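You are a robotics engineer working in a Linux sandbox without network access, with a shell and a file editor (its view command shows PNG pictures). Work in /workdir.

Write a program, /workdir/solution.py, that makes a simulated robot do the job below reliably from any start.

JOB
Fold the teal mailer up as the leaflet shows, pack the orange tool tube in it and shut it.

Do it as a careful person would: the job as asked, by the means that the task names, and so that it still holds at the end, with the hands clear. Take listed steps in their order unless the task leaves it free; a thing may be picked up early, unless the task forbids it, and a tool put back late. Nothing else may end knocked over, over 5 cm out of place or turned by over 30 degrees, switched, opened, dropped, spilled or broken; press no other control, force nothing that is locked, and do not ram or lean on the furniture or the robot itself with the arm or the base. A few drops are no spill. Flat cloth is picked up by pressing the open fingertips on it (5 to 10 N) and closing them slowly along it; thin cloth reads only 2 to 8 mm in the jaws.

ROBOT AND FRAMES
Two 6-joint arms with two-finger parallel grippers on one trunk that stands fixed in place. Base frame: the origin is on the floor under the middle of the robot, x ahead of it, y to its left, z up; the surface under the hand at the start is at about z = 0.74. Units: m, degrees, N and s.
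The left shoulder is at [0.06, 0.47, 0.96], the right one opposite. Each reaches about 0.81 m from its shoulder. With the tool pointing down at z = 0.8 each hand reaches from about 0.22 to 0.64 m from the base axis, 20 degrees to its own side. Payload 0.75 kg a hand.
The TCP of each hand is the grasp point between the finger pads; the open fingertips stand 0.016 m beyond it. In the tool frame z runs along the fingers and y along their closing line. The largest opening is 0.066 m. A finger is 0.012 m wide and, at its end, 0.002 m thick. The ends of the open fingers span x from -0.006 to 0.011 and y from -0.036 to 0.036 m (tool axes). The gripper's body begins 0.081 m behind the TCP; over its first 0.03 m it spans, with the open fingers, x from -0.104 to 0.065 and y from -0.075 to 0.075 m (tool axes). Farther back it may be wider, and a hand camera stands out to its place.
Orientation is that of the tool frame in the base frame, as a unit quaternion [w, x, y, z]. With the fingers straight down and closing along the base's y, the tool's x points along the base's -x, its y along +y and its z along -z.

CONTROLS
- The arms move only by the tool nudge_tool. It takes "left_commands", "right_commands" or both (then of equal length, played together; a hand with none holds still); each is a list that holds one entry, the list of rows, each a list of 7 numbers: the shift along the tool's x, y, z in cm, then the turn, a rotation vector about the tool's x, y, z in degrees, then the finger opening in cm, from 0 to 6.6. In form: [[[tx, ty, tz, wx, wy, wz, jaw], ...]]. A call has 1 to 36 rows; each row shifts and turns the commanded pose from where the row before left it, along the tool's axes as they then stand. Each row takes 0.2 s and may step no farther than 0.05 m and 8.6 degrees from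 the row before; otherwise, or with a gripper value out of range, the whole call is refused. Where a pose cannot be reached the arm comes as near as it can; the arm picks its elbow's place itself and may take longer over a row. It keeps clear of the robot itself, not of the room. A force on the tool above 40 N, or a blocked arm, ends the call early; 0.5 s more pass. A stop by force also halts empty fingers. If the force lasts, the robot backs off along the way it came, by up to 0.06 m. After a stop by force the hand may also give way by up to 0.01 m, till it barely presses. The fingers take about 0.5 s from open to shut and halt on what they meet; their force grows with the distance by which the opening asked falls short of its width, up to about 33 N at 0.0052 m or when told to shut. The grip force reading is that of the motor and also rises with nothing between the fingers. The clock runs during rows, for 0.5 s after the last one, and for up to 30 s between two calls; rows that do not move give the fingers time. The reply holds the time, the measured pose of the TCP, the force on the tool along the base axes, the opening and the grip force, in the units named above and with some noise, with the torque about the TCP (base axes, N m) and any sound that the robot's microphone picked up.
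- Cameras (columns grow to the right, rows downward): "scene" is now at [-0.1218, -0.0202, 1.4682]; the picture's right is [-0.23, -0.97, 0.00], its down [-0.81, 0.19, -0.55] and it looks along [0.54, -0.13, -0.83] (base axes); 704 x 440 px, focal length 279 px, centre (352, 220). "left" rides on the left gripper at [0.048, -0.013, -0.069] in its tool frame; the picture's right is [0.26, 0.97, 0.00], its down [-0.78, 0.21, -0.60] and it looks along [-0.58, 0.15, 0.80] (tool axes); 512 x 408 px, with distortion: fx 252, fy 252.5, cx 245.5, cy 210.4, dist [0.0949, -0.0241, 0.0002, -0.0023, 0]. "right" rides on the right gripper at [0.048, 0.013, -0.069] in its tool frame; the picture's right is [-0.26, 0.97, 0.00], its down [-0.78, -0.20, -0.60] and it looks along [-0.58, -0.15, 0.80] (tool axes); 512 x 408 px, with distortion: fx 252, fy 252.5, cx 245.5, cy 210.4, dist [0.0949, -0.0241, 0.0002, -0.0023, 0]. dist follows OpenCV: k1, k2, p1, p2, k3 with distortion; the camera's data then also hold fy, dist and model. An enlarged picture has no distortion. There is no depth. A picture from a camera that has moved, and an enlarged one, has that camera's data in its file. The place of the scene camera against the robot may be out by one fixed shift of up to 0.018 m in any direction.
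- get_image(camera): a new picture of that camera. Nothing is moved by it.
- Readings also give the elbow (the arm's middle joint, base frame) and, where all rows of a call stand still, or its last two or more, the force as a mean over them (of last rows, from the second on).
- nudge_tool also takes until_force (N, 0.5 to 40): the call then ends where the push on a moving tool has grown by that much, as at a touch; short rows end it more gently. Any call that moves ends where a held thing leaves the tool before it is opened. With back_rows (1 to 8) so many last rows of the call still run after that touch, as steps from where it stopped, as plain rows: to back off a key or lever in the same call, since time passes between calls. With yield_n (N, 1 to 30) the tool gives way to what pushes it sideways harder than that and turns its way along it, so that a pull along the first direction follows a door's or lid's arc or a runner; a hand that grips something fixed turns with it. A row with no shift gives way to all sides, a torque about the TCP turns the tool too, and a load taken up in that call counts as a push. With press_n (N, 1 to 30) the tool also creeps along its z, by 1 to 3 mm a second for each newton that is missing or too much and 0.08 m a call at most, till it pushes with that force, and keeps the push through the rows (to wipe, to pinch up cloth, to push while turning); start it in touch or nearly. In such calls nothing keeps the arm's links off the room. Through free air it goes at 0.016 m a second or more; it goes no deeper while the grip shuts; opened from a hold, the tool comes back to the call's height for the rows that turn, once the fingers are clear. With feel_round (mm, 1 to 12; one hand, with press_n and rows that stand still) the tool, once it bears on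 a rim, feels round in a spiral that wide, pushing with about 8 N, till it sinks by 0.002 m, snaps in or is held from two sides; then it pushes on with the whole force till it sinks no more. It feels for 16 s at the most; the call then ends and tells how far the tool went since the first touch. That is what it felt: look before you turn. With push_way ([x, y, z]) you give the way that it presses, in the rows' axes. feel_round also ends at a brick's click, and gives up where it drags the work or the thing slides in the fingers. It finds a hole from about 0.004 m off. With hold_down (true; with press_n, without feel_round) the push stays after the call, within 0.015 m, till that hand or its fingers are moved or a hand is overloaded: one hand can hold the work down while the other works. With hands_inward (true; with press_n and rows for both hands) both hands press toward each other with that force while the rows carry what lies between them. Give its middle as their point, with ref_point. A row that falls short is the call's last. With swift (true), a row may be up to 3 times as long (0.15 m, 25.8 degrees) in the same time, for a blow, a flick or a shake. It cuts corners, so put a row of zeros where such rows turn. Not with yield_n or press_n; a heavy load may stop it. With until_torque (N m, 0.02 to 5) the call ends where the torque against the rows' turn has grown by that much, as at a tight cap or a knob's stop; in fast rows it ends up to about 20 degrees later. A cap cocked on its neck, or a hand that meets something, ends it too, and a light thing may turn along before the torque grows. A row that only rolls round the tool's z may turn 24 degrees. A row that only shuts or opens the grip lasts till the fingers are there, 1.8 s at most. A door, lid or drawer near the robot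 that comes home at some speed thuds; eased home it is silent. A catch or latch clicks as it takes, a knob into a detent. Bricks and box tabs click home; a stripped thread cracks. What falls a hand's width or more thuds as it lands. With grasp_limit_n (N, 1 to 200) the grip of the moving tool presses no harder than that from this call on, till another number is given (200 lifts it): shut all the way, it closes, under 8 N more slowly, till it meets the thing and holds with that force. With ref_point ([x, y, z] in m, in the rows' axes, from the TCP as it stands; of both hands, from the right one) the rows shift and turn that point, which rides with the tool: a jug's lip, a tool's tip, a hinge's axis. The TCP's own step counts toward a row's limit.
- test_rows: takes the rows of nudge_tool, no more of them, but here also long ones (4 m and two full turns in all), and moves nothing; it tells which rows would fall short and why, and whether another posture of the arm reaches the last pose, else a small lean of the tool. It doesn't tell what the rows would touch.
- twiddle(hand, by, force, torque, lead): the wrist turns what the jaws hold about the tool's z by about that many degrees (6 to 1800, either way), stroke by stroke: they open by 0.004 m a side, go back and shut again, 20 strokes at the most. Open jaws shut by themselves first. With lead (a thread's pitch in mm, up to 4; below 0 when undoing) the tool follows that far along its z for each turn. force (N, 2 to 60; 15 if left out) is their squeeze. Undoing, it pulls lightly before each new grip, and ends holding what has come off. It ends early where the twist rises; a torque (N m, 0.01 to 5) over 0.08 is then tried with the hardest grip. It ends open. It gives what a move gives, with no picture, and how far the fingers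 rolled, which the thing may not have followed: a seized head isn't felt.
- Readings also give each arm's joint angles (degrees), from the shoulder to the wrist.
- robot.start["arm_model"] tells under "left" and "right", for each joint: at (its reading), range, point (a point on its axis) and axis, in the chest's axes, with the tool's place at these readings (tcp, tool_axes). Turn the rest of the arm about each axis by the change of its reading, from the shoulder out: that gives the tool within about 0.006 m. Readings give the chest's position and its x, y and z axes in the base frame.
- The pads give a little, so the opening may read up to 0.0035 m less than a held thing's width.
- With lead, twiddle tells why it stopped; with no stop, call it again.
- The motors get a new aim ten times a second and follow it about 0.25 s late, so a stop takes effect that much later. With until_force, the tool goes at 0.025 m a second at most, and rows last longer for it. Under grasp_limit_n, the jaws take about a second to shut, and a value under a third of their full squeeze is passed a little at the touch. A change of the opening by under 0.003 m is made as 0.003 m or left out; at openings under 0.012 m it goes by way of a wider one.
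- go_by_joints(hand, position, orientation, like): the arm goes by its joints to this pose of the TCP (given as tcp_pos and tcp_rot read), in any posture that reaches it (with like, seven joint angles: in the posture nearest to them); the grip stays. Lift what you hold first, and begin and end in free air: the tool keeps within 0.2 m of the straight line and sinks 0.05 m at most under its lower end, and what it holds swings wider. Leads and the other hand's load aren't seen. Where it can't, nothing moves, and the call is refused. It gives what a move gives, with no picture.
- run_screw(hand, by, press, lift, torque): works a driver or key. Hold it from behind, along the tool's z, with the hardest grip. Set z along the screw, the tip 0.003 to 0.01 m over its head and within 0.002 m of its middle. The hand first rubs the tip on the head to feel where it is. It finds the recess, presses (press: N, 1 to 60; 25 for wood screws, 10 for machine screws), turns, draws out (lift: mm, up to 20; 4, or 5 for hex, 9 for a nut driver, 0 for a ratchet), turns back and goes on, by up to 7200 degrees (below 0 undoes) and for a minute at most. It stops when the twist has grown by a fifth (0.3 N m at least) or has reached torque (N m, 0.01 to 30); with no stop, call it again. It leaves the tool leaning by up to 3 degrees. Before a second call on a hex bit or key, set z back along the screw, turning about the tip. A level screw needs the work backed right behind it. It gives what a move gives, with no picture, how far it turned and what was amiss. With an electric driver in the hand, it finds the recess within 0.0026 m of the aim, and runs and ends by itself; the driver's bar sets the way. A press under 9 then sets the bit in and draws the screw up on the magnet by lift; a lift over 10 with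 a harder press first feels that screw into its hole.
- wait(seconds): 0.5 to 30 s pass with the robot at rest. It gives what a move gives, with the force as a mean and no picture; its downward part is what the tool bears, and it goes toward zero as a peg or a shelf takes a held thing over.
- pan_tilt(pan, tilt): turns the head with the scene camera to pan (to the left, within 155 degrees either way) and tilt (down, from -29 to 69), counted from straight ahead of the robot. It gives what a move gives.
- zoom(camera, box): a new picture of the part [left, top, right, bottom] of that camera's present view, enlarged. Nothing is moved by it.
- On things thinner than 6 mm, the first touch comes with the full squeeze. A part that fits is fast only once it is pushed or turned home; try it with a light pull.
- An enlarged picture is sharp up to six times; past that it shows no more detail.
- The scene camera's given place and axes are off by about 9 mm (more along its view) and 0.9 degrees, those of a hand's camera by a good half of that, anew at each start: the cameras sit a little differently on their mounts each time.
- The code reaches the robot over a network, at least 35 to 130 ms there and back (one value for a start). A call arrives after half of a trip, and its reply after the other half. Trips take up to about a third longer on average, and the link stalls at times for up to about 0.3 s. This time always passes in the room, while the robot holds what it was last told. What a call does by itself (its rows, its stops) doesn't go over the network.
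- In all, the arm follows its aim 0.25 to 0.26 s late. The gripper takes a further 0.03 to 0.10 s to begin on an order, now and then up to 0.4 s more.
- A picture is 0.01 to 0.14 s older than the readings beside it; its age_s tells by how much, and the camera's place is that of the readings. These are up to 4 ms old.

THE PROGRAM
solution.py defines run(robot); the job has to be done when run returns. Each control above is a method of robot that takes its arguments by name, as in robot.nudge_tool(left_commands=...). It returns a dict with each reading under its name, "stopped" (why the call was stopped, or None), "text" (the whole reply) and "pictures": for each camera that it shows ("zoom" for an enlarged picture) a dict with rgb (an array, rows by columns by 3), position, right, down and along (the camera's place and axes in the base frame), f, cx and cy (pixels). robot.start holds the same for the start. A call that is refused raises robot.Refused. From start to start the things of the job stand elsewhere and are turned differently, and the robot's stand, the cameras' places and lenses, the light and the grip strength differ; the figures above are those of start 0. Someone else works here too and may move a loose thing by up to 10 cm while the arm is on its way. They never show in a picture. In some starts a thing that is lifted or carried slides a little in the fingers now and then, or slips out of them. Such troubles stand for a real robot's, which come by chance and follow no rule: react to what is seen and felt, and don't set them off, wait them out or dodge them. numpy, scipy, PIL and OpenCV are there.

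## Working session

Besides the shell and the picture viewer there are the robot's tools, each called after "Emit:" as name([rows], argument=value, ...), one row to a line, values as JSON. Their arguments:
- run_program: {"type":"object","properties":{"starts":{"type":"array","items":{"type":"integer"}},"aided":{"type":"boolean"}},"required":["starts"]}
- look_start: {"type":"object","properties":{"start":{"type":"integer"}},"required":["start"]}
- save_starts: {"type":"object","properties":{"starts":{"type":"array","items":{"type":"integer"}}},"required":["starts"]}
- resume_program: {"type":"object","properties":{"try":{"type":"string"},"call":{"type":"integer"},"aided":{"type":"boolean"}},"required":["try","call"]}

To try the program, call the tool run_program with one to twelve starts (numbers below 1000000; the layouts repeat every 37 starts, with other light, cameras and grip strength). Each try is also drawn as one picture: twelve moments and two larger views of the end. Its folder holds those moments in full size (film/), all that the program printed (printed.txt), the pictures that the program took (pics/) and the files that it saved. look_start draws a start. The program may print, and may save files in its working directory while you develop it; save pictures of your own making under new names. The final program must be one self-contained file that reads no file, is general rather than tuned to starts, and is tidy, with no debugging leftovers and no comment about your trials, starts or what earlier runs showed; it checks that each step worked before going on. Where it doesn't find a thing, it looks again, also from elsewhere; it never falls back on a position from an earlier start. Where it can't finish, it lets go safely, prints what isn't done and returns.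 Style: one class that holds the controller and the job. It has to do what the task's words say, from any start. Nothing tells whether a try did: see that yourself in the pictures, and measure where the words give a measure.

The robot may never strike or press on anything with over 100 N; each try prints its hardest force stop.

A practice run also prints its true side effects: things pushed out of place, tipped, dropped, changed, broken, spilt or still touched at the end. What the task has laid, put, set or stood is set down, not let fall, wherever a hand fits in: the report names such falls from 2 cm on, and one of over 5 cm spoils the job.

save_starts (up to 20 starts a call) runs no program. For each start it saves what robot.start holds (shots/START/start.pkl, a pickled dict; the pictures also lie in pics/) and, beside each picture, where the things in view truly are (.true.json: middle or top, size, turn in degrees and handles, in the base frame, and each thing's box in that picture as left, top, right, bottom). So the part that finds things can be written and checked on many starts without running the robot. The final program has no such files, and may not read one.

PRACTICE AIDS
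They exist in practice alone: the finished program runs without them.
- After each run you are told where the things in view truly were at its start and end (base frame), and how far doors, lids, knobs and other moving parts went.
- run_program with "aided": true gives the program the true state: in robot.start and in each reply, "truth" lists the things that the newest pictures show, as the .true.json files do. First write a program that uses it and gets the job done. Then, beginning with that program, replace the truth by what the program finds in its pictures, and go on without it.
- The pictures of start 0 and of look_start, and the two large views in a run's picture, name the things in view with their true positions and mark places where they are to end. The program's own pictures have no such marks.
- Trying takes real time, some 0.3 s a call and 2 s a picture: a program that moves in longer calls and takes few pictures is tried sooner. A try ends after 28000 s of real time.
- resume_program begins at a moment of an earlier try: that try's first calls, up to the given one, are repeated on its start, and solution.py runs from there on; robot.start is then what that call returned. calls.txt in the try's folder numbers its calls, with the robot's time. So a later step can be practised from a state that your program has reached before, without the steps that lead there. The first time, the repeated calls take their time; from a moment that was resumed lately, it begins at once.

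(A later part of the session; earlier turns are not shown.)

```bash
cd /workdir && cat see.py
```

```text
import cv2
from scipy.ndimage import map_coordinates
from scipy.optimize import least_squares
from ctl import *


def blank():
    """The panels of the flat mailer (mm; u toward the lid, v to the left): parent, crease point and axis, outline."""
    def both(half):
        return half + [(u, -v) for u, v in half[::-1]]

    panels = {'floor': (None, (0, 0), (0, 0), both([(-56.5, 93.5), (56.5, 93.5)])),
              'front wall': ('floor', (-56.5, 0), (0, 1), both([(-110.5, 90.5), (-56.5, 90.5)])),
              'back wall': ('floor', (56.5, 0), (0, -1), both([(56.5, 90.5), (109.7, 90.5)])),
              'lid': ('back wall', (109.7, 0), (0, -1), both([(109.7, 82.5), (219, 82.5)])),
              'tuck': ('lid', (219, 0), (0, -1), both([(219, 77.7), (247, 77.7), (256, 75.5), (264.8, 67.2), (267.5, 56)]))}
    ear = [(60.3, 90.5), (60.3, 141), (63, 143.8), (92.2, 143.8), (106.4, 119), (108.3, 90.5)]
    for hand, side in SIDE.items():
        for name, parent, outline in (
                ('front ear', 'front wall', [(-u, v) for u, v in ear]), ('back ear', 'back wall', ear),
                ('outer', 'floor', [(-58.5, 93.5), (58.5, 93.5), (58.5, 147), (-58.5, 147)]),
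                ('top', hand + ' outer', [(-54.5, 147), (54.5, 147), (54.5, 154), (-54.5, 154)]),
                ('inner', hand + ' top', [(-54, 154), (54, 154), (51, 206.4), (-51, 206.4)]),
                ('wing', 'lid', [(113, 82.5), (120.4, 98.5), (127.6, 106.3), (143.5, 118.2), (160.5, 127), (198.3, 127),
                                 (214.2, 82.5)])):
            panels[f'{hand} {name}'] = parent, (0, side * outline[0][1]), (side, 0), [(u, side * v) for u, v in outline]
    return panels


def slabs():
    """Each panel as a 3 mm slab: its bounding planes, which of them are cut edges, and points along its rims."""
    planes, cut, rims = np.zeros((len(PANELS), 12, 4)), np.zeros((len(PANELS), 12), bool), []
    planes[:] = 0, 0, 1, 1.5
    planes[:, 0, 2] = -1
    for i, (name, (_, _, _, outline)) in enumerate(PANELS.items()):
        points = np.c_[outline, np.zeros(len(outline))]
        creases = [(np.r_[at, 0], np.r_[axis, 0]) for other, (parent, at, axis, _) in PANELS.items()
                   if parent and name in (other, parent)]
        for k, (a, b) in enumerate(zip(points, np.roll(points, 1, 0)), 2):
            length = np.linalg.norm(b - a)
            way = (b - a) / length
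            out = np.cross(way, Z) * np.sign(np.cross(way, Z) @ (a - points.mean(0)))
            planes[i, k] = *out, out @ a
            cut[i, k] = all(np.abs(np.cross([a - at, b - at], axis)).max() > 0.1 for at, axis in creases)
            for s in np.linspace(3, length - 3, int(length / 4.5)):
                point = a + s * way
                u, v = np.abs(point[:2])
                notch, tab = name == 'front wall' and v < 13, v > 206 and 17 < u < 43
                rims += [[i, *(point + z * Z), *way] for z in (-1.5, 1.5) if not (notch or tab)]
    return planes, cut, np.array(rims)


PANELS = blank()
FLAT = dict.fromkeys(PANELS, 0.)
PLANES, CUT, RIMS = slabs()


def folded(angles):
    """Rotation and shift of each panel from the flat blank, and its crease's axis and point, in the mailer's frame."""
    frames = {None: (np.eye(3), np.zeros(3), None, None)}
    for name, (parent, at, axis, _) in PANELS.items():
        R, t = frames[parent][:2]
        at, axis = np.r_[at, 0.], np.r_[axis, 0.]
        fold = turn(axis, angles[name])
        frames[name] = R @ fold, t + R @ (at - fold @ at), R @ axis, t + R @ at
    R, t, axes, points = (np.array([frames[name][k] for name in PANELS]) for k in range(4))
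    return R, t + 1.5 * Z, axes, points + 1.5 * Z


def carried_by(name):
    return {name} | carried_by(PANELS[name][0]) if name else set()


CHAIN = np.array([[crease in carried_by(name) for crease in PANELS] for name in PANELS])


def camera_pose(picture):
    u, _, v = np.linalg.svd(np.c_[picture['right'], picture['down'], picture['along']])
    return np.array(picture['position']), u @ v


def project(picture, points):
    """Pixels of points given in the camera's axes."""
    depth = np.maximum(points[..., 2], 1e-6)
    x, y = points[..., 0] / depth, points[..., 1] / depth
    if 'dist' in picture:
        k1, k2, p1, p2, k3 = picture['dist']
        r = np.minimum(x * x + y * y, 2.2)
        gain = 1 + r * (k1 + r * (k2 + r * k3))
        x, y = x * gain + 2 * p1 * x * y + p2 * (r + 2 * x * x), y * gain + p1 * (r + 2 * y * y) + 2 * p2 * x * y
    return np.stack([picture['cx'] + picture['f'] * x, picture['cy'] + picture.get('fy', picture['f']) * y], -1) - 0.5


def sample(image, pixels, beyond=0):
    return map_coordinates(image, [pixels[..., 1], pixels[..., 0]], order=1, cval=beyond)


def colours(picture):
    """Add maps of the teal tint's strength, of what is teal, and of the grey things (arms, deck) that hide it."""
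    rgb = cv2.GaussianBlur(picture['rgb'].astype('f4'), (0, 0), 0.6)
    high, low = rgb.max(2), rgb.min(2)
    red, green, blue = cv2.split(rgb)
    tint = np.maximum(green - red - np.maximum(green - blue, 0) * np.clip((high - 55) / 30, 0, 1), 0)      # deep shade is short of blue
    grey = cv2.morphologyEx(((high - low < 0.2 * high + 5) & (high < 150)).astype('u1'), cv2.MORPH_OPEN, np.ones((5, 5)))
    return dict(picture, tint=tint, teal=np.clip((tint / (high + 10) - 0.2) / 0.15, 0, 1), grey=grey.astype('f4'))


def cast(frames, eye, rays):
    """How far along each ray (in ray lengths) the card is met first, and whether that is on a teal face."""
    R, t = frames[:2]
    room = (PLANES[..., 3] - np.einsum('pkj,pij,pi->pk', PLANES[..., :3], R, eye - t)).astype('f4')[..., None]
    rate = np.einsum('pkj,pij->pki', PLANES[..., :3], R).astype('f4') @ rays.T.astype('f4') + np.float32(1e-9)
    reach = room / rate
    entry = np.where(rate < 0, reach, 0)
    first = entry.max(1)
    first[(first >= np.where(rate > 0, reach, 9).min(1)) | (first <= 0)] = 9
    panel, index = first.argmin(0), np.arange(len(rays))
    depth = first[panel, index]
    return depth, (depth < 9) & ~CUT[panel, entry[panel, :, index].argmax(1)]


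def borders(picture, eye, view, frames):
    """The points of the card's rims at which teal is seen to end: panel, place, pixel, and the way out of the teal."""
    panel = RIMS[:, 0].astype(int)
    R = frames[0][panel]
    points, ways = np.einsum('nij,nj->ni', R, RIMS[:, 1:4]) + frames[1][panel], np.einsum('nij,nj->ni', R, RIMS[:, 4:])
    rays = points - eye
    across = np.cross(rays, ways)
    across *= ((rays @ view[:, 2]) / picture['f'] / (np.linalg.norm(across, axis=1) + 1e-9))[:, None]
    pixels = project(picture, rays @ view)
    keep = np.flatnonzero((rays @ view[:, 2] > 30) & (pixels > 4).all(1) & (pixels < np.array(picture['rgb'].shape[1::-1]) - 5).all(1))
    (near, teal), (other_near, other) = (cast(frames, eye, rays[keep] + k * across[keep]) for k in (-0.3, 0.3))
    edge = (teal != other) & (np.minimum(near, other_near) > 1 - 4 / np.linalg.norm(rays[keep], axis=1))
    keep, across = keep[edge], across[keep[edge]] * np.where(teal[edge], 1, -1)[:, None]
    wide = cast(frames, eye, rays[keep] - 2.5 * across)[1] & ~cast(frames, eye, rays[keep] + 2.5 * across)[1]
    keep, across = keep[wide], across[wide]
    tangent = project(picture, (rays[keep] + ways[keep]) @ view) - pixels[keep]
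    out = tangent[:, ::-1] * [1, -1] / np.linalg.norm(tangent, axis=1)[:, None]
    out *= np.sign(((project(picture, (rays[keep] + across) @ view) - pixels[keep]) * out).sum(1))[:, None]
    return panel[keep], points[keep], pixels[keep], out


def offsets(picture, pixels, out, span):
    """How far out from each pixel the teal does end, whether such an end was found, and whether the place is hidden."""
    steps = np.arange(-span - 3, span + 3.1, 0.5)
    line = pixels[:, None] + out[:, None] * steps[:, None]
    teal, tint, index = sample(picture['teal'], line, np.nan), sample(picture['tint'], line), np.arange(len(pixels))
    drop = np.nan_to_num(teal[:, 3:-9] - teal[:, 9:-3])
    best = (drop * np.exp(-0.5 * (steps[6:-6] / span) ** 2)).argmax(1)
    window = tint[index[:, None], best[:, None] + np.arange(13)]
    level = window[:, :2].mean(1) + 1e-3
    window = np.minimum.accumulate(np.minimum(window / level[:, None], 1), axis=1)
    offset = steps[best] - 0.25 + 0.5 * window.sum(1)
    hidden = sample(picture['grey'], pixels + out * (offset[:, None] + 4)) > 0.3
    found = (drop[index, best] > 0.6) & ~hidden
    return offset, found, hidden | (sample(picture['grey'], pixels - 3 * out) > 0.3)


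def fit(picture, camera, pose, angles, doubt, spans=(14, 9, 6, 4, 3, 3)):
    """Fit the mailer's pose and crease angles to a picture; doubt is how far each may be off (mm, degrees).

    Gives the pose, the angles, per panel the counts of border points met and missed, and the fit's covariance."""
    (origin, axes), angles, moved = pose, dict(angles), np.zeros(len(doubt))
    for span in spans:
        eye, view, frames = 1000 * (camera[0] - origin) @ axes, axes.T @ camera[1], folded(angles)
        panel, points, pixels, out = borders(picture, eye, view, frames)
        offset, found, hidden = offsets(picture, pixels, out, span)
        slope = np.stack([((project(picture, (points + 0.1 * a - eye) @ view) - pixels) * out).sum(1) * 10 for a in np.eye(3)], 1)
        swing = np.einsum('npi,ni->np', np.cross(frames[2], points[:, None] - frames[3]), slope) * CHAIN[panel]
        J = np.c_[slope, np.radians(np.c_[np.cross(points, slope), swing])]
        step = np.zeros(len(doubt))
        for _ in range(4):
            weight = 0.5 * found / (1 + ((offset - J @ step) / max(0.6, span / 4)) ** 2)
            stiffness = J.T @ (J * weight[:, None]) + np.diag(doubt ** -2.)
            step = np.linalg.solve(stiffness, J.T @ (weight * offset) - moved / doubt ** 2)
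        moved += step
        origin, axes = origin + axes @ step[:3] / 1000, axes @ turn(step[3:6], 1)
        angles = {name: angles[name] + change for name, change in zip(PANELS, step[6:])}
    met = found & (np.abs(offset - J @ step) < 1.5)
    counts = [dict(zip(PANELS, np.bincount(panel, kind, len(PANELS)))) for kind in (met, ~met & ~hidden)]
    return (origin, axes), angles, *counts, np.linalg.inv(stiffness)


def corners(angles):
    """The corners of each panel in the mailer's frame."""
    R, t = folded(angles)[:2]
    return [np.array(outline) @ R[i, :, :2].T + t[i] for i, (*_, outline) in enumerate(PANELS.values())]


def block(low, high):
    return np.array([[x, y, z] for x in (low[0], high[0]) for y in (low[1], high[1]) for z in (low[2], high[2])])


def heading_of(axes):
    return np.degrees(np.arctan2(axes[1, 0], axes[0, 0]))


CELL = 0.003
GRID = np.dstack(np.broadcast_arrays(np.arange(0, 0.85, CELL)[:, None], np.arange(-0.55, 0.6, CELL), TABLE))


def from_above(picture, camera, image, beyond=0):
    """A map of the picture, laid out on the grid of the table top."""
    return sample(image.astype('f4'), project(picture, (GRID - camera[0]) @ camera[1]), beyond)


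def cover(votes, camera, near, solids, headings):
    """The pose on the table at which convex solids, each given with the index of its map, cover the most votes.

    Also gives the mean of each map under its solids."""
    best = -np.inf, None, 0
    for heading in headings:
        axes = turn(Z, heading)
        rays = [(kind, near + points @ axes.T / 1000 - camera[0]) for kind, points in solids]
        shadows = [(kind, (camera[0] + r * (TABLE - camera[0][2]) / r[:, 2:] - near)[:, 1::-1] / CELL)
                   for kind, r in sorted(rays, key=lambda solid: -np.linalg.norm(solid[1].mean(0)))]
        half = int(max(np.abs(shadow).max() for _, shadow in shadows)) + 2
        shape = np.zeros((2 * half + 1, 2 * half + 1), 'u1')
        for kind, shadow in shadows:
            cv2.fillConvexPoly(shape, cv2.convexHull((16 * (shadow + half)).astype('i4')), kind + 1, shift=4)
        masks = np.array([shape == kind + 1 for kind in range(len(votes))], 'f4')
        scores = np.array([cv2.filter2D(vote, -1, mask, borderType=cv2.BORDER_CONSTANT) for vote, mask in zip(votes, masks)])
        cell = np.unravel_index(scores.sum(0).argmax(), GRID.shape[:2])
        if scores.sum(0)[cell] > best[0]:
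            best = scores.sum(0)[cell], (GRID[cell], axes), scores[:, cell[0], cell[1]] / masks.sum((1, 2))
    return best[1:]


def search(picture, camera, near, angles, headings):
    """The pose at which the mailer's outline best covers what is teal, and how well it does."""
    vote = from_above(picture, camera, 2 * picture['teal'] - 1 + picture['grey'])
    for _ in range(1 + (max(angles.values()) > 30)):      # what stands up looks different from place to place
        pose, (score,) = cover([vote], camera, near, [(0, points) for points in corners(angles)], headings)
        near = pose[0]
    return pose, score


def lid_angle(picture, camera, pose):
    """The angle of a lid that is sunk into the box's outline, from where its evenly lit top ends."""
    arc = np.arange(44, 88, 2)
    points = np.array([[111 * along(a) + [56.5, v, 54.7] for v in range(-60, 61, 5)] for a in arc])
    pixels = project(picture, (pose[0] + points @ pose[1].T / 1000 - camera[0]) @ camera[1])
    light = np.log(5 + np.median(sample(picture['rgb'][..., 1].astype('f4'), pixels), axis=1))
    steps = np.flatnonzero(np.abs(light[2:] - light[:-2]) > 0.12)
    if not len(steps):
        return 91
    end = arc[steps[0] + 2]
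    return end if np.ptp(steps) < 4 and end > 62 else min(end, 50)      # a tuck flap that is in the box shows no lower edge


def warmth(picture):
    red, green, blue = cv2.split(picture['rgb'].astype('f4'))
    return (2 * red - green - blue) / (red + 10)


def search_tube(picture, camera, near, headings, lifted, wood):
    """The pose at which the tube's ends best cover what is more orange than the wood, its middle the label and its cap black.

    Also gives how well it does. Glare bleaches the body, so pale ends count too if label and cap are both there."""
    red, green, blue = cv2.split(picture['rgb'].astype('f4'))
    hue, strength, light = cv2.split(cv2.cvtColor(picture['rgb'].astype('f4') / 255, cv2.COLOR_RGB2HSV))
    warm = from_above(picture, camera, np.maximum(warmth(picture) * (np.abs(hue - 26) < 13) * (light > 0.3), wood + 0.05), wood)
    orange = np.clip((cv2.morphologyEx(warm, cv2.MORPH_TOPHAT, np.ones((19, 19))) - 0.05) / 0.08, 0, 1)
    pale, white, black = (from_above(picture, camera, image) for image in (
        (np.abs(hue - 39) < 26) & (strength > 0.17) & (light > 0.93), (strength < 0.16) & (light > 0.45) | (red < 1.45 * blue) & (red > green) & (light > 0.45),
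        (green - red < 11) & (red - blue < 24) & (light < 0.4)))
    votes = np.maximum(orange, 0.35 * pale) - 0.3 * white, 0.6 * np.maximum(white, orange), 0.7 * black
    solids = [(kind, block((start, -13, lifted), (end, 13, lifted + 26))) for kind, start, end in ((0, -65, -40), (1, -40, 32), (0, 32, 52), (2, 52, 65))]
    pose, (ends, middle, cap) = cover(votes, camera, near, solids, headings)
    return pose, ends + min(middle, cap, 2 * ends)


def doubts(pose, angle=1e-3, loose=(), wide=15):
    return np.r_[pose, [wide if name in loose else angle if name != 'floor' else 1e-3 for name in PANELS]]


def share(result):
    """Of the border points of a fit that are not hidden, the share that were met."""
    met, missed = (sum(count.values()) for count in result[2:4])
    return met / (met + missed + 10)


def merit(result):
    return sum(result[2].values()) - 0.7 * sum(result[3].values())


# Places (mm above the table) and leans from which the left hand's camera looks at the flat blank.
WIDE_VIEWS = [((380, 70, 200), (40, 45, 5)), ((360, 200, 160), (120, 25, -125)), ((290, 90, 180), (145, 55, 130))]
CLOSE_VIEWS = [((340, 240, 120), (55, 40, -135)), ((320, 220, 200), (115, 50, 55)), ((340, 100, 200), (30, 50, 25))]
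FLIPPED_VIEWS = [((370, 240, 140), (45, 50, -130)), ((380, 190, 110), (125, 55, -80)), ((300, 260, 200), (100, 55, 100))]
# How far an arm's joint readings, its foot and its camera's mount may be off; then the same for the scene camera.
ARM_DOUBT = np.r_[np.radians([0.5, 1, 1, 2, 2, 3]), np.tile([0.005] * 3 + [0.009] * 3, 2)]
SCENE_DOUBT = np.array([0.015] * 3 + [0.016] * 3)


class Eyes(Ctl):
    # ---------------------------------------------------------------- seeing

    def picture(self, points=None):
        """A new picture of the scene camera, enlarged round these points, and where that camera truly is."""
        if points is None:
            picture = self.wide = self.robot.get_image(camera='scene')['pictures']['scene']
        else:
            place, view = self.true_camera('scene', self.wide, None, self.fault['scene'])
            pixels, size = project(self.wide, (points - place) @ view), np.array(self.wide['rgb'].shape[1::-1])
            half = size * np.clip(((np.ptp(pixels, axis=0) + 18) / size).max(), 1 / 6, 1) / 2
            middle = np.clip((pixels.min(0) + pixels.max(0)) / 2, half, size - half)
            picture = self.robot.zoom(camera='scene', box=[float(a) for a in (*(middle - half), *(middle + half))])['pictures']['zoom']
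        return colours(picture), self.true_camera('scene', picture, None, self.fault['scene'])

    def true_camera(self, name, picture, q, fault):
        place, view = camera_pose(picture)
        tilt = Rotation.from_rotvec(fault[-3:]).as_matrix()
        if name == 'scene':
            return place + fault[:3], tilt @ view
        (p, R), (true_p, true_R) = forward(name, q)[:2], self.true_tcp(name, q, fault)
        return true_p + true_R @ ((place - p) @ R + fault[12:15]), true_R @ tilt @ R.T @ view

    def extent(self, pose=None):
        origin, axes = pose or (self.origin, self.axes)
        return origin + np.vstack(corners(self.angles)) @ axes.T / 1000

    def turn_head(self, pan):
        """Turn the head, and with it the error of the camera on its mount."""
        if pan != self.pan:
            self.fault['scene'][3:] = turn(Z, pan - (self.pan or 0)) @ self.fault['scene'][3:]
            self.pan, self.reply = pan, self.robot.pan_tilt(pan=pan, tilt=55)
            self.picture()

    def seek(self, thing, find):
        """Look for a thing with the head as it stands, then with it turned to either side."""
        pan = self.pan
        for by in (0, 20, -20):
            self.turn_head(pan + by)
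            found = find()
            self.turn_head(pan)
            if found:
                return found
        raise RuntimeError(f'the {thing} is not to be seen')

    def find_blank(self, headings):
        """Search the whole bench for the flat mailer, turning the head if need be."""
        for pan in (0, 25, -25):
            self.turn_head(pan)
            (self.origin, self.axes), score = search(*self.picture(), self.origin, FLAT, headings)
            if score > 0.4:
                return
        raise RuntimeError('the mailer is not to be seen')

    def sight(self, name):
        """Take a picture of the flat blank and keep it for finding out how the robot's readings err."""
        if name == 'scene':
            picture, q = self.picture(self.extent())[0], None
        else:
            picture, q = colours(self.robot.get_image(camera=name)['pictures'][name]), self.joints(name)
        self.sights.append(dict(name=name, picture=picture, q=q, place=len(self.places) - 1, merit=0))
        self.match(self.sights[-1], anew=True)

    def match(self, sight, anew=False):
        """Fit the blank in a kept picture; keep the best fit as its pose in that camera's axes, with its weight."""
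        picture = sight['picture']
        camera = self.true_camera(sight['name'], picture, sight['q'], self.fault[sight['name']])
        poses = [(self.origin, self.axes)]
        if anew:
            poses.append(search(picture, camera, self.origin, FLAT, heading_of(self.axes) + np.arange(-10, 11, 4))[0])
        for pose in poses:
            result = fit(picture, camera, pose, FLAT, doubts([30, 30, 30, 5, 5, 5]), (24, 16, 12, 8, 5, 3, 3, 3)[0 if anew else 3:])
            if share(result) > 0.65 and merit(result) > max(50, sight['merit']):
                (origin, axes), lever = result[0], np.eye(6)
                lever[:3, 3:] = np.radians(np.cross(np.eye(3), 1000 * (origin - camera[0]) @ axes).T)
                spread = result[4][:6, :6] + lever @ np.diag([0.3] * 3 + [0.05] * 3) ** 2 @ lever.T * (sight['name'] != 'scene')
                sight.update(merit=merit(result), pose=((origin - camera[0]) @ camera[1], camera[1].T @ axes),
                             weight=np.linalg.inv(np.linalg.cholesky(spread)))

    def adjust(self):
        """Find the errors of both arms and all cameras, and the blank's places, that best explain all sights."""
        doubt = np.r_[ARM_DOUBT, ARM_DOUBT, SCENE_DOUBT]
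        good = [sight for sight in self.sights if sight['merit']]

        def split(x):
            return dict(left=x[:18], right=x[18:36], scene=x[36:42]), x[42:].reshape(-1, 3)

        def errors(x):
            (fault, places), rows = split(x), [x[:42] / doubt]
            for sight in good:
                p, R = self.true_camera(sight['name'], sight['picture'], sight['q'], fault[sight['name']])
                (*place, heading), (shift, tilt) = places[sight['place']], sight['pose']
                axes = turn(Z, heading)
                miss = sight['weight'] @ np.r_[1000 * (p + R @ shift - [*place, TABLE]) @ axes, np.degrees(rotvec(axes.T @ R @ tilt))]
                rows.append(miss / (1 + miss @ miss / 25) ** 0.25)
            return np.concatenate(rows)

        x = np.concatenate([self.fault['left'], self.fault['right'], self.fault['scene'], *self.places])
        x = least_squares(errors, x, x_scale=np.r_[doubt, np.tile([0.01, 0.01, 1], len(self.places))], max_nfev=12, ftol=1e-3).x
        self.fault, places = split(x)
        self.places = list(places)
        self.origin, self.axes = np.array([*places[-1][:2], TABLE]), turn(Z, places[-1][2])
        self.note('adjust', len(good), len(self.sights), errors(x)[42:].std())

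    def calibrate(self, *rounds):
        """Look at the flat blank through every camera, and learn from that how the arms' readings err."""
        for _ in range(3):
            first = len(self.sights)
            self.places.append(np.r_[self.origin[:2], heading_of(self.axes)])
            self.sight('scene')
            for views, near in rounds:
                for place, leaning in views:
                    ways = {h: [self.base(h, np.array(place) / 1000, lean(*leaning), 66)] for h in SIDE}
                    if place == views[0][0]:
                        self.reach(ways, near=near)
                    else:
                        self.move(ways, hold=1)
                    for h in SIDE:
                        self.sight(h)
                self.leave(*SIDE, up=1)
            self.sight('scene')
            before, after = self.sights[first], self.sights[-1]
            if before['merit'] and after['merit'] and np.linalg.norm(before['pose'][0] - after['pose'][0]) < 0.012:
                break
            del self.sights[first:], self.places[-1]
            self.find_blank(range(-90, 91, 5))
        else:
            raise RuntimeError('the blank cannot be measured')
        for _ in range(2):
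            self.adjust()
            for sight in self.sights[first:]:
                self.match(sight)
        self.adjust()

    def measure(self, pose, angles, creases, loose):
        """Fit the mailer in a new picture from this pose and these angles, and from each guess at the named creases."""
        view, doubt = self.picture(self.extent(pose)), doubts([8, 8, 0.3, 0.2, 0.2, 2.5], 3, loose)
        best = fit(*view, pose, angles, doubt)
        for crease in creases:
            pose, angles = best[:2]
            best = max(best, *(fit(*view, pose, {**angles, **guess}, doubt, (12, 7, 4, 3))
                               for guess in self.guesses(crease)), key=merit)
        best = fit(*view, *best[:2], doubts([4, 4, 0.3, 0.2, 0.2, 1], 2), (4, 3, 3))
        self.seen(best)
        return *best, view

    def locate(self, creases, loose):
        """Fit the mailer where it was last, else wherever it may have gone; None if no fit is good."""
        best = self.measure((self.origin, self.axes), self.angles, creases, loose)
        if share(best) < (0.75 if creases else 0.6):
            view, headings = self.picture(), heading_of(self.axes) + np.arange(-45, 46, 5)
            shapes = [self.angles] + [{**self.angles, **self.guesses(crease)[0]} for crease in creases[:1]]
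            best = max(best, *(self.measure(search(*view, self.origin, shape, headings)[0], shape, creases, loose)
                               for shape in shapes), key=merit)
        return best if share(best) >= 0.55 else None

    def look(self, *creases):
        """Measure where the mailer is and how it is folded; the named creases may stand at any angle."""
        loose = {name for crease in creases for name in self.guesses(crease)[0]}
        best = self.seek('mailer', lambda: self.locate(creases, loose))
        (origin, axes), angles, spread = best[0], best[1], dict(zip(PANELS, np.diag(best[4])[6:]))
        self.origin, self.axes = np.array([*origin[:2], TABLE]), turn(Z, heading_of(axes))
        self.angles.update({name: angles[name] for name in PANELS if name in loose or spread[name] < 2})
        for hand in filter(self.rolled, SIDE):
            self.angles.update({hand + ' top': 92, hand + ' inner': 87})
        if 'lid' in loose and angles['lid'] > 48:
            self.angles['lid'] = lid_angle(*best[5], (origin, axes))
            self.note('lid', self.angles['lid'])

    def rolled(self, hand):
        """A side wall stays upright only when its flap is down inside the ears."""
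        return self.angles[hand + ' outer'] > 83

    @staticmethod
    def guesses(crease):
        """Angles from which to fit a crease, the lid with its flap, or the creases of a hand's side; first as folded."""
        if crease in SIDE:
            return [{crease + ' outer': outer, crease + ' top': bend, crease + ' inner': bend}
                    for outer, bend in [(90, 90), *product(range(0, 73, 18), range(0, 61, 15))]]
        if crease == 'lid':
            return [{'lid': lid, 'tuck': tuck} for lid, tuck in [(91, 89), (80, 96), (70, 102), (0, 0), *product(range(0, 71, 14), (45, 70))]]
        return [{crease: angle} for angle in (84, 96, 108, *range(-48 if 'ear' in crease else 0, 80, 12))]

    def spot_tube(self, near, lifted=0, axes=None):
        """The likeliest pose of the tube (x is toward its cap) about a place and mm above the table, or None.

        In the box, shade can look like the black cap, so there it takes the axes that the tube is known to have."""
        view = self.picture(near + lifted / 1000 * Z + block((-0.12, -0.12, 0), (0.12, 0.12, 0.03)))
        headings = range(0, 360, 12) if axes is None else heading_of(axes) + np.arange(-24, 25, 12)
        (place, axes), _ = search_tube(*view, near, headings, lifted, self.wood)
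        pose, score = search_tube(*view, place, heading_of(axes) + np.arange(-8, 9, 2), lifted, self.wood)
        self.note('tube', *1000 * pose[0][:2], heading_of(pose[1]), 100 * score)
        return pose if score > (0.33 if np.linalg.norm(pose[0] - near) < 0.035 else 0.47) else None

    def find_tube(self):
        """Look for the tube where it was last, then all over the bench; None if it is nowhere."""
        places = [np.array([x, y, TABLE]) for x in (0.5, 0.3) for y in (0.12, 0.4, -0.2)]
        for near in [self.tube[0], *places] if self.tube else places:
            boxed = all(map(self.rolled, SIDE)) and np.linalg.norm(near - self.origin) < 0.04
            pose = self.spot_tube(near, 3, self.tube[1]) if boxed else self.spot_tube(near)
            if pose and np.linalg.norm(pose[0] - near) > 0.05:
                pose = self.spot_tube(pose[0])
            if pose:
                return pose

    def study_bench(self):
        """Find the gap at the bench's left edge, how near the leaflet's foot comes, and how red the wood looks."""
        picture, camera = self.picture(block((0.28, -0.15, TABLE), (0.74, 0.42, TABLE)))
        high, low = (from_above(picture, camera, image) for image in (picture['rgb'].max(2), picture['rgb'].min(2)))
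        x, y = GRID[:, 0, 0], GRID[0, :, 1]
        dark = np.convolve((high < 55)[(x > 0.28) & (x < 0.6)].mean(0), [0.25, 0.5, 0.25], 'same') * (np.abs(y - 0.22) < 0.18)
        gap = (dark > 0.6 * dark.max()) & (np.abs(y - y[dark.argmax()]) < 0.012)
        self.gap = y[gap].mean() if dark.max() > 0.2 else 0.27
        white = cv2.morphologyEx(((low > 0.8 * high) & (low > 140)).astype('u1'), cv2.MORPH_CLOSE, np.ones((3, 3)))
        white = cv2.morphologyEx(white, cv2.MORPH_OPEN, np.ones((9, 9)))[:, np.abs(y) < 0.1].any(1) & (x > 0.45)
        self.foot = x[white].min() if white.any() else x[-1]
        warm = from_above(picture, camera, warmth(picture))[(x > 0.28) & (x < 0.7)][:, (y > -0.15) & (y < self.gap)]
        self.wood = np.median(warm[warm > 0.3])
        self.note('bench', 1000 * self.gap, 1000 * self.foot, 100 * dark.max(), 100 * self.wood)
```

```bash
cd /workdir && cat job.py && cat tev.py tvw.py
```

```text
from ops import *


class Job(Ops):
    def __init__(self, robot):
        self.robot, self.reply = robot, robot.start
        self.fault = dict(left=np.zeros(18), right=np.zeros(18), scene=np.zeros(6))
        self.sights, self.places, self.wide, self.pan = [], [], None, None
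        self.jaw = {h: self.width(h) for h in SIDE}
        self.sent, self.goal, self.push, self.drift, self.trim = {}, {}, {}, {}, {}
        self.origin, self.axes, self.angles = np.array([0.3, 0, TABLE]), np.eye(3), dict(FLAT)
        self.end = 1      # -1 mirrors the waypoints from the back of the mailer to its front
        self.tube = self.gap = self.foot = self.wood = self.parking = None
        self.calibrated = self.packed = False
        self.overfold = dict(back=149, front=150)      # how far each end wall is pressed over
        self.stands = dict(back=0, front=0)            # the most upright that it has stood by itself
        self.doubted = np.zeros(3)                     # where the tube last seemed to have left its place
        self.holder = None                             # the hand that holds the mailer down
        self.clicks, self.tabs, self.tries = 0, Counter(), Counter()
        self.resync()

    # ------------------------------------------------------------- the job

    def survey(self):
        for hand in SIDE:
            self.jump(hand, self.home(hand, REST))
        self.find_blank(range(-180, 180, 5))
        self.calibrate((WIDE_VIEWS, UPRIGHT))
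        self.study_bench()
        self.parking = np.array([0.49, min(self.gap + 0.24, 0.41), TABLE])

    def refine(self):
        self.calibrate((WIDE_VIEWS + CLOSE_VIEWS, UPRIGHT), (FLIPPED_VIEWS, -UPRIGHT))
        self.calibrated = True

    def lane(self, edge, least):
        """The y nearest the middle at which a finger prying at this edge keeps off the gap in the bench."""
        return min((y for y in np.arange(least, 0.1, 0.002) if not -0.016 < self.gap - y - edge < 0.025), key=abs)

    def placing(self, x, y, slack=1):
        """The step that slides the mailer to this place, or None if it lies there."""
        if (np.abs(self.misplaced(x, y)) > slack * np.array([10, 6, 3])).any():
            return 'slide the mailer', lambda: self.slide(x, y), ()

    def next_step(self):
        """What to do next, going by the last look: its name, its action and the creases that it may move."""
        angles = self.angles
        if not self.packed:
            self.tube = self.seek('tube', self.find_tube)
            u, v, _ = 1000 * (self.tube[0] - self.origin) @ self.axes
            if all(map(self.rolled, SIDE)) and abs(u) < 60 and abs(v) < 90:
                front = u - 14 - 65 * abs(self.tube[1][:, 0] @ self.axes[:, 0])
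                if (abs(v) > 5.5 or front < -47) and self.tries['centre the tube'] < 3:
                    return 'centre the tube', self.centre_tube, ()
                self.packed = True
            elif np.linalg.norm(self.tube[0] - self.parking) > 0.03:
                return 'put the tube aside', self.park_tube, ()
        for end, x in (('back', np.clip(self.foot - 0.285, 0.28, 0.345)), ('front', 0.42)):
            self.stands[end] = max(self.stands[end], angles[end + ' wall'])
            if self.stands[end] < (83 if end == 'back' else 85):
                return (self.placing(x, self.lane(0.144, -0.03)) or (not self.calibrated and ('measure the arms', self.refine, ()))
                        or (f'raise the {end} wall', lambda: self.fold_wall(end), (end + ' wall', f'left {end} ear', f'right {end} ear')))
        home = 0.385, self.lane(0.2065, max(self.gap - 0.27, 0))
        for hand, end in product(SIDE, ENDS):
            wall, ear = end + ' wall', f'{hand} {end} ear'
            if angles[ear] < 80 and angles[hand + ' outer'] < 25:
                name = f'ease the {wall} for the {ear}'
                if not 70 < angles[wall] < 89.5 and self.tries[name] < 4:
                    to = 95 if angles[wall] < 84 else 78 - 12 * self.tries[name]
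                    return self.placing(*home, 1.5) or (name, lambda: self.nudge_wall(end, to), (wall,))
                return self.placing(*home, 1.5) or (f'fold the {ear}', lambda: self.fold_ear(hand, end), (ear,))
        for hand in SIDE:
            if self.rolled(hand) and self.tabs[hand] < 2 and self.tries[f'latch the {hand} side'] < 3:
                return self.placing(*home, 3) or (f'latch the {hand} side', lambda: self.fold_side(hand), (hand,))
            if not self.rolled(hand):
                name, tried = f'bring the back wall upright for the {hand} side', self.tries[f'fold the {hand} side']
                if step := self.placing(*home, 3 if tried else 1.3 if hand == 'left' else 2):
                    return step
                if angles['back wall'] < (84 if tried else 85.5) and self.tries[name] < min(2 + tried, 5):
                    return name, lambda: self.nudge_wall('back', 94), ('back wall',)
                return f'fold the {hand} side', lambda: self.fold_side(hand), (hand,)
        for hand in SIDE:
            if angles[hand + ' wing'] < 85 and angles['lid'] < 20:
                return self.placing(*home, 2.5) or (f'fold the {hand} wing', lambda: self.fold_wing(hand), (hand + ' wing', hand))
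        if not self.packed:
            return self.placing(*home, 2.5) or ('pack the tube', self.pack_tube, ())
        if angles['lid'] < 88:
            return self.placing(*home, 2.5) or ('shut the lid', self.shut_lid, ('lid',))

    def work(self):
        while step := self.next_step():
            name, act, creases = step
            self.tries[name] += 1
            self.note('STEP ' + name)
            if self.tries[name] > (24 if name == 'slide the mailer' else 7):
                raise RuntimeError(f'it is not possible to {name}')
            try:
                act()
            except (RuntimeError, self.robot.Refused) as trouble:
                print(f'While trying to {name}: {trouble}')
                self.back_off()
            self.end = 1
            self.look(*creases)
            self.note('DONE')

    def undone(self):
        """The parts of the job that are still open, going by the last look."""
        angles = self.angles
        done = {'raising the end walls': min(self.stands.values()) >= 83,
                'folding the ears in': all(self.rolled(h) or angles[f'{h} {end} ear'] >= 80 for h, end in product(SIDE, ENDS)),
                'folding the side walls': all(map(self.rolled, SIDE)),
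                'folding the wings': all(angles[h + ' wing'] >= 85 for h in SIDE),
                'packing the tube': self.packed, 'shutting the lid': angles['lid'] >= 88}
        return [part for part in done if not done[part]]


def run(robot):
    job = Job(robot)
    try:
        job.survey()
        job.work()
        print('The mailer is folded, packed and shut.')
    except (RuntimeError, robot.Refused) as trouble:
        print(f'Giving up: {trouble}. Not done: {", ".join(job.undone())}.')
        job.back_off()
from tds import *
import sys,see
from multiprocessing import Pool
def expose(rgb,g):
    lin=(rgb/255.)**2.2; lin[...,0]*=1+0.5*np.clip((rgb[...,0]-235.)/20,0,1)*(g>1); lin*=g
    lin+=0.18*np.maximum(lin-1,0).sum(2,keepdims=True)*(g>1)
    return (255*np.clip(lin,0,1)**(1/2.2)).astype('u1')
G=(1,0.55,1.5,2.1)
def old(p,c,wood,hs):
    import see_v10
    return see_v10.search_tube(p,camera_pose(p),c,hs,0,wood)
def new(p,c,wood,hs): return see.search_tube(p,camera_pose(p),c,hs,0,wood)
def one(d):
    kind,f,wood=d; p=load(f); c=centre(f)[0]; c[2]=.74; rgb=p['rgb']; o=[]
    for g in G:
        p['rgb']=expose(rgb,g); pose,sc=F(p,c,wood,range(0,360,12)); o.append((pose[0],heading_of(pose[1]),sc))
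    return o
if __name__=='__main__':
    F=globals()[sys.argv[1]]; D=pickle.load(open('tds2.pkl','rb'))
    with Pool(2) as P: R=P.map(one,D)
    pickle.dump(R,open(f'tev_{sys.argv[1]}.pkl','wb')); ref=pickle.load(open('tev_old.pkl','rb'))
    nm=lambda f:f[5:8]+'/'+f.split('start')[1].split('/')[0]+':'+os.path.basename(f)[:3]
    for kind in('first','park','box','held','neg'):
        for k,g in enumerate(G):
            I=[i for i,d in enumerate(D) if d[0]==kind]; s=np.array([R[i][k][2] for i in I]); o=np.argsort(-s if kind=='neg' else s)
            e=np.array([1000*np.linalg.norm(R[i][k][0]-ref[i][0][0]) for i in I]); flip=sum(abs((R[i][k][1]-ref[i][0][1]+180)%360-180)>30 for i in I)
            print(kind,g,f'med {np.median(s):.2f}',*[f'{nm(D[I[j]][1])}={s[j]:.2f}' for j in o[:4]],'' if kind=='neg' else f'| >7mm:{(e>7).sum()} >15mm:{(e>15).sum()} flip:{flip} of {len(I)}')
from tev import *
from PIL import Image,ImageDraw
D=pickle.load(open('tds2.pkl','rb')); R=pickle.load(open('tev_new.pkl','rb')); ref=pickle.load(open('tev_old.pkl','rb'))
def show(L):
    M=Image.new('RGB',(1408,220*((len(L)+3)//4)))
    for n,(i,k) in enumerate(L):
        p=load(D[i][1]); cam=camera_pose(p); im=Image.fromarray(expose(p['rgb'],G[k])); d=ImageDraw.Draw(im)
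        for r,c in((ref[i][0],'blue'),(R[i][k],'red')):
            a=turn(Z,r[1])[:,0]; px=project(p,(np.array([r[0]-.065*a,r[0]+.065*a])+.026*Z-cam[0])@cam[1]); d.line([*px.ravel()],fill=c,width=3); d.ellipse([*(px[1]-7),*(px[1]+7)],fill=c)
        im=im.resize((352,220)); ImageDraw.Draw(im).text((3,3),f'{D[i][1][5:]} x{G[k]} {R[i][k][2]:.2f}',fill='red'); M.paste(im,(352*(n%4),220*(n//4)))
    M.save('m.png')
bad=lambda i,k:np.linalg.norm(R[i][k][0]-ref[i][0][0])>.007 or abs((R[i][k][1]-ref[i][0][1]+180)%360-180)>30
if __name__=='__main__':
    L=[(i,k) for k in(0,2) for i,d in enumerate(D) if (d[0]!='neg' and bad(i,k) and (k==0 or not bad(i,0))) or (d[0]=='neg' and R[i][k][2]>.33)]
    L+=[(i,1) for i,d in enumerate(D) if d[0] in('park','first') and bad(i,1) and not bad(i,0)][:4]
    L+=[(i,2) for i,d in enumerate(D) if d[0]=='park' and R[i][2][2]<.3][:2]
    show(L[:16])
```

```bash
cd /workdir && cat solution.py harness.py && sed -i 's/^        I=\[i for i,d in enumerate(D) if d\[0\]==kind\]/        I=[i for i,d in enumerate(D) if d[0]==kind]\n        if not I: continue/' ttr.py && cat >> ttr.py <<'E'
            if k==0: print('   low',[(D[I[j]][1][5:].replace('/pics',''),round(r[j,3],2)) for j in np.argsort(r[:,3])[:3]])
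E
OMP_NUM_THREADS=1 python3 ttr.py see
```

```text
import sys; sys.path.insert(0,'/workdir')
from harness import *
DROPS=[190,130,60]
def carry(s,hand,way,speed=100):
    if len(way)==4 and way[-1][0][2]>0.82 and DROPS:
        Job.carry(s,hand,way[:3]+[s.in_box(-31,DROPS.pop(0),90)],speed); tip,R,_=s.goal[hand]
        s.move({hand:[(tip,R,36,0*Z)]},hold=3); s.move({hand:[(tip,R,0,0*Z)]},hold=2); s.move({hand:[way[-1]]}); s.note('dropped',shot=1)
    else: Job.carry(s,hand,way,speed)
Dev.carry=carry
def run(robot):
    go(robot,'runs/079_start45/c592',until=lambda s,n:n=='shut the lid')
import sys,pickle,os,time,traceback; sys.path.insert(0,'/workdir')
import numpy as np
from job import *
import job,ops,see
np.set_printoptions(precision=3,suppress=True,linewidth=200)
ab=lambda k:''.join(w[0] for w in k.split())
def mine(n):
    n=n.replace('teal mailer ','')
    for a,b in(('outer wall','outer'),('wall top','top'),('inner wall','inner'),('lid wing','wing'),('tuck flap','tuck')): n=n.replace(a,b)
    return n
class Spy:
    """counts calls, keeps the last truth"""
    def __init__(s,robot,n=0): s.r=robot; s.start=robot.start; s.Refused=robot.Refused; s.n=n; s.T={}; s.pics=0; s.heard=''; s.t=0; s.log=open('log.txt','a',buffering=1); s.top=0
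    def __getattr__(s,name):
        f=getattr(s.r,name)
        def call(**k):
            try: r=f(**k)
            except s.Refused as e: s.log.write(f'REFUSED {name} {e}\n'); raise
            finally: s.n+=1
            s.t=r.get('t',s.t)
            if r.get('pictures'): s.T={mine(t['name']):t for t in r.get('truth',[])}; s.pics+=1
            s.heard+=''.join(' '+l for l in r.get('text','').split('\n') if l.startswith('heard'))
            for h in SIDE:
                F=np.array(r.get(h+'_contact_force',[0]))
                if np.linalg.norm(F)>31: s.log.write(f"#{s.n} {s.t:.0f}s FORCE {h[0]} {F.round().astype(int)}\n")
            if r.get('stopped') and 'left the tool' not in r['stopped']: s.log.write(f"STOP #{s.n} {r['stopped'][:150]}\n")
            return r
        return call
class Dev(Job):
    mock=False; qh=None; shots=True; until=None; only=None; view={}
    def out(s,t):
        if s.mock: print(t)
        else: s.robot.log.write(f'#{s.robot.n} {s.robot.t:.0f}s {t}{s.robot.heard}\n'); s.robot.heard=''
    def truth(s): return {mine(t['name']):t for t in s.robot.reply()['truth']} if s.mock else s.robot.T
    def offs(s,origin,axes):
        m=s.truth().get('teal mailer')
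        return f" M{(1000*axes.T@(np.array(m['centre'])-origin)-[0,0,1.5]).round().astype(int)} {(m['yaw']+90-heading_of(axes)+180)%360-180:.0f} t{m['tilt']}" if m else ''
    def seen(s,best):
        T=s.truth(); A=best[1]; t=f"look {1000*best[0][0][0]:.0f} {1000*best[0][0][1]:.0f} {heading_of(best[0][1]):.0f} sh{share(best):.2f} n{sum(best[2].values()):.0f}"+s.offs(*best[0])+' |'
        for n in PANELS:
            tr=T.get(n,{}).get('now')
            if abs(A[n])>4 or tr is not None and abs(tr)>4: t+=f" {ab(n)}={A[n]:.0f}"+(f"({tr:.0f})" if tr is not None and abs(tr-A[n])>1.5 else '' if tr is not None else '?')
        s.out(t)
    def note(s,tag,*a,shot=0):
        if tag.startswith('STEP') and s.until and s.until(s,tag[5:]): raise StopIteration
        if tag=='DONE':
            if not s.mock: s.save(f'c{s.robot.n}')
            return
        if tag=='tipped' and not s.mock: s.save(f'c{s.robot.n}'); s.out('saved')
        if s.only and tag not in s.only and not tag.startswith('STEP'): return
        t=f"{tag} {' '.join(f'{x:.1f}' for x in a)}"
        if tag=='tube':
            x=s.truth().get('orange tool tube')
            if x: t+=f" true {1000*x['centre'][0]:.0f} {1000*x['centre'][1]:.0f} {x['yaw']:.0f} z{1000*x['centre'][2]-740:.0f} t{x['tilt']}"
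        if shot and s.shots or s.mock:
            if not s.mock:
                tips=[s.true_tip(h)[0] for h in SIDE]; P=[s.origin+s.axes@c for c in block((-.06,-.09,0),(.06,.09,.05))]+[p+d for p in tips if np.linalg.norm(p-s.origin)<0.42 and p[2]<0.97 for d in block([-.03]*3,[.03]*3)]
                s.picture(np.array(P))
            t+=' | '+' '.join(f"{ab(k)}={x['now']:.0f}" for k,x in sorted(s.truth().items()) if k in PANELS and abs(x.get('now',0))>2.5)+' |'+s.offs(s.origin,s.axes)
        for h in SIDE:
            if s.goal[h][0][2]>0.97 or abs(s.goal[h][0][1])>0.33 or tag in('tube','adjust','bench'): continue
            e=1000*s.axes.T@(s.true_tip(h)[0]-s.goal[h][0])
            if np.linalg.norm(e)>3.5: t+=f' {h[0]}err{e.round().astype(int)}'
        if s.mock:
            t+=' '+s.robot.report()+(' '+str(np.degrees(s.goal[s.qh][2]).round().astype(int)) if s.qh else '')
            if shot: s.robot.shot(tag,**s.view)
        s.out(t)
    def save(s,name):
        d={k:v for k,v in s.__dict__.items() if k not in('robot','until')}; d['sights']=[] if s.calibrated else s.sights; d['reply']={k:v for k,v in s.reply.items() if k!='pictures'}
        pickle.dump(d,open(name+'.pkl','wb'))
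    @classmethod
    def load(k,robot,path):
        s=k.__new__(k); s.__dict__.update(pickle.load(open(path,'rb'))); s.robot=robot; return s
def go(robot,state=None,until=None,shots=True,before=None):
    """whole job, or from a saved state 'runs/NNN_startX/cN'"""
    r=Spy(robot,int(state.split('/c')[-1]) if state else 0); s=Dev.load(r,f'/workdir/{state}.pkl') if state else Dev(r); s.until=until; s.shots=shots
    try:
        if not state: s.survey(); s.note('DONE')
        if before: before(s)
        s.work(); print('FINISHED',r.t)
    except StopIteration: print('until',r.n)
    except (RuntimeError,robot.Refused) as e: print('FAILED',e); s.back_off()
    print({k:v for k,v in s.tries.items() if v>1})
class MockDev(Dev):
    mock=True; DROOP=0
    def look(s,*c,**k):
        T=s.truth(); t=T['teal mailer']; s.origin=np.array([*t['centre'][:2],0.74]); s.axes=turn(Z,t['yaw']+90); s.angles.update({k:x['now'] for k,x in T.items() if 'now' in x})
    def spot_tube(s,near,lifted=0,axes=None):
        t=s.truth()['orange tool tube']; return (np.array([*t['centre'][:2],0.74]),turn(Z,t['yaw']))
    def find_tube(s): s.tube=s.spot_tube(0); return s.tube
    def seek(s,t,f): return f()
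def mocked(view={},gap=0.218,foot=0.62,**kw):
    import mock
    r=mock.Mock(foot=foot,**kw); s=MockDev(r); s.view=view; s.gap=gap; s.foot=foot; s.parking=np.array([0.49,min(gap+.24,.41),.74]); s.calibrated=True
    for h in SIDE: s.jump(h,s.home(h,REST))
    s.look(); s.find_tube(); return s
def clearance(s,h,way,ang={},skip=(),near=None,other=True):
    """least gap (mm) of the hand at a waypoint to the things of the surrogate"""
    import mujoco
    r=s.robot; m=r.m
    if not hasattr(r,'d2'): r.d2=mujoco.MjData(m)
    d=r.d2; d.qpos[:]=r.d.qpos
    try: q=s.solve(h,way[0],way[1],np.array([0,.5,1.3,0,1.5,0]) if near is None else near)
    except RuntimeError: return -99,'reach',None
    d.qpos[r.ai[h]:r.ai[h]+8]=[*q,way[2]/2000,way[2]/2000]
    for n,i in zip(r.N,r.qa):
        for k in(n,n.split(' ',1)[-1]):
            if k in ang: d.qpos[i]=np.radians(ang[k])
    mujoco.mj_kinematics(m,d); best=(40,'')
    for g in r.G[h]:
        for o in r.O+(r.G[OTHER[h]] if other else []):
            if 'finger' in r.names[g] and r.names[o] in skip: continue
            if r.names[o]!='table' and np.linalg.norm(d.geom_xpos[g]-d.geom_xpos[o])>m.geom_rbound[g]+m.geom_rbound[o]+0.04: continue
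            e=1000*mujoco.mj_geomDistance(m,d,g,o,0.04,None)
            if 'finger' in r.names[g]: e=e*3+6
            if e<best[0] and e not in(0,6): best=(e,r.names[g].split()[1]+'|'+r.names[o])
    return round(best[0]),best[1],np.degrees(q).round().astype(int)
def leans(s,h,cases,azs,tilts,rolls,jaw=0,finger=0,n=6,skip=('floor',),other=False):
    res=[]
    for az in azs:
      for tilt in tilts:
        for roll in rolls:
            c=min((clearance(s,h,s.at(h,p,lean(az,tilt,roll),jaw,finger=finger),ang,skip,other=other) for p,ang in cases),key=lambda c:c[0])
            if c[2] is not None and abs(c[2][[3,5]]).max()<160 and abs(c[2][4])>20 and c[2][2]>45: res.append((c[0],az,tilt,roll,c[1],c[2]))
    res.sort(key=lambda r:-r[0])
    for r in res[:n]: print('  ',*r)
def best(s,h,cases,x0,jaw=0,finger=0,skip=('floor','table'),flip=False,n=250,sig=(12,4,15),other=False,q5=18):
    """local random search of (az,tilt,roll)"""
    rng=np.random.default_rng(0); near=np.array([0,.5,1.3,0,-20 if flip else 20,0])
    def f(x):
        c=min((clearance(s,h,s.at(h,p,lean(*x),jaw,finger=finger),ang,skip,near,other) for p,ang in cases),key=lambda c:c[0])
        if c[2] is None: return (-99,'',None)
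        return (c[0]-max(0,abs(c[2][[3,5]]).max()-155)-2*max(0,q5-abs(c[2][4])),*c[1:])
    x=np.array(x0,float); b=f(x)
    for i in range(n):
        y=(x+rng.normal(size=3)*sig*rng.choice([.3,1,2])).round(); c=f(y)
        if c[0]>=b[0]: x,b=y,c
    print('  ',b[0],x.astype(int),*b[1:]); return x
bench 1 32 flips [] 0 rms [4.4 4.7 1.2] max [11.  8.  5.] score min/med 0.29 1.2
   low [('dir/runs/086_start45/667_zoom.png', np.float64(0.29)), ('dir/runs/086_start45/661_zoom.png', np.float64(0.87)), ('dir/runs/078_start40/028_zoom.png', np.float64(0.91))]
bench 1.5 32 flips ['dir/runs/086_start45/667_zoom.png'] 1 rms [4.  4.5 0.9] max [8. 7. 2.] score min/med 0.17 1.05
park 1 20 flips [] 0 rms [6.5 6.7 0.8] max [13. 14.  2.] score min/med 1.12 1.19
   low [('dir/runs/078_start39/761_zoom.png', np.float64(1.12)), ('dir/runs/078_start39/044_zoom.png', np.float64(1.14)), ('dir/runs/078_start39/777_zoom.png', np.float64(1.14))]
park 1.5 20 flips [] 0 rms [6.1 6.7 1. ] max [13. 14.  3.] score min/med 0.79 1.04
box 1 10 flips [] 0 rms [2.9 4.4 2.9] max [5. 9. 5.] score min/med 0.91 0.98
   low [('dir/runs/079_start54/669_zoom.png', np.float64(0.91)), ('dir/runs/078_start40/730_zoom.png', np.float64(0.92)), ('dir/runs/078_start50/682_zoom.png', np.float64(0.93))]
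box 1.5 10 flips [] 0 rms [2.8 3.7 2. ] max [5. 6. 3.] score min/med 0.83 0.92
side 1 9 flips [] 0 rms [0.9 6.7 1.2] max [2. 9. 2.] score min/med 1.2 1.27
   low [('dir/runs/086_start45/760_zoom.png', np.float64(1.2)), ('dir/runs/086_start45/750_zoom.png', np.float64(1.24)), ('dir/runs/086_start45/740_zoom.png', np.float64(1.24))]
side 1.5 9 flips [] 0 rms [0.9 6.7 0.9] max [2. 9. 2.] score min/med 0.67 0.71
```

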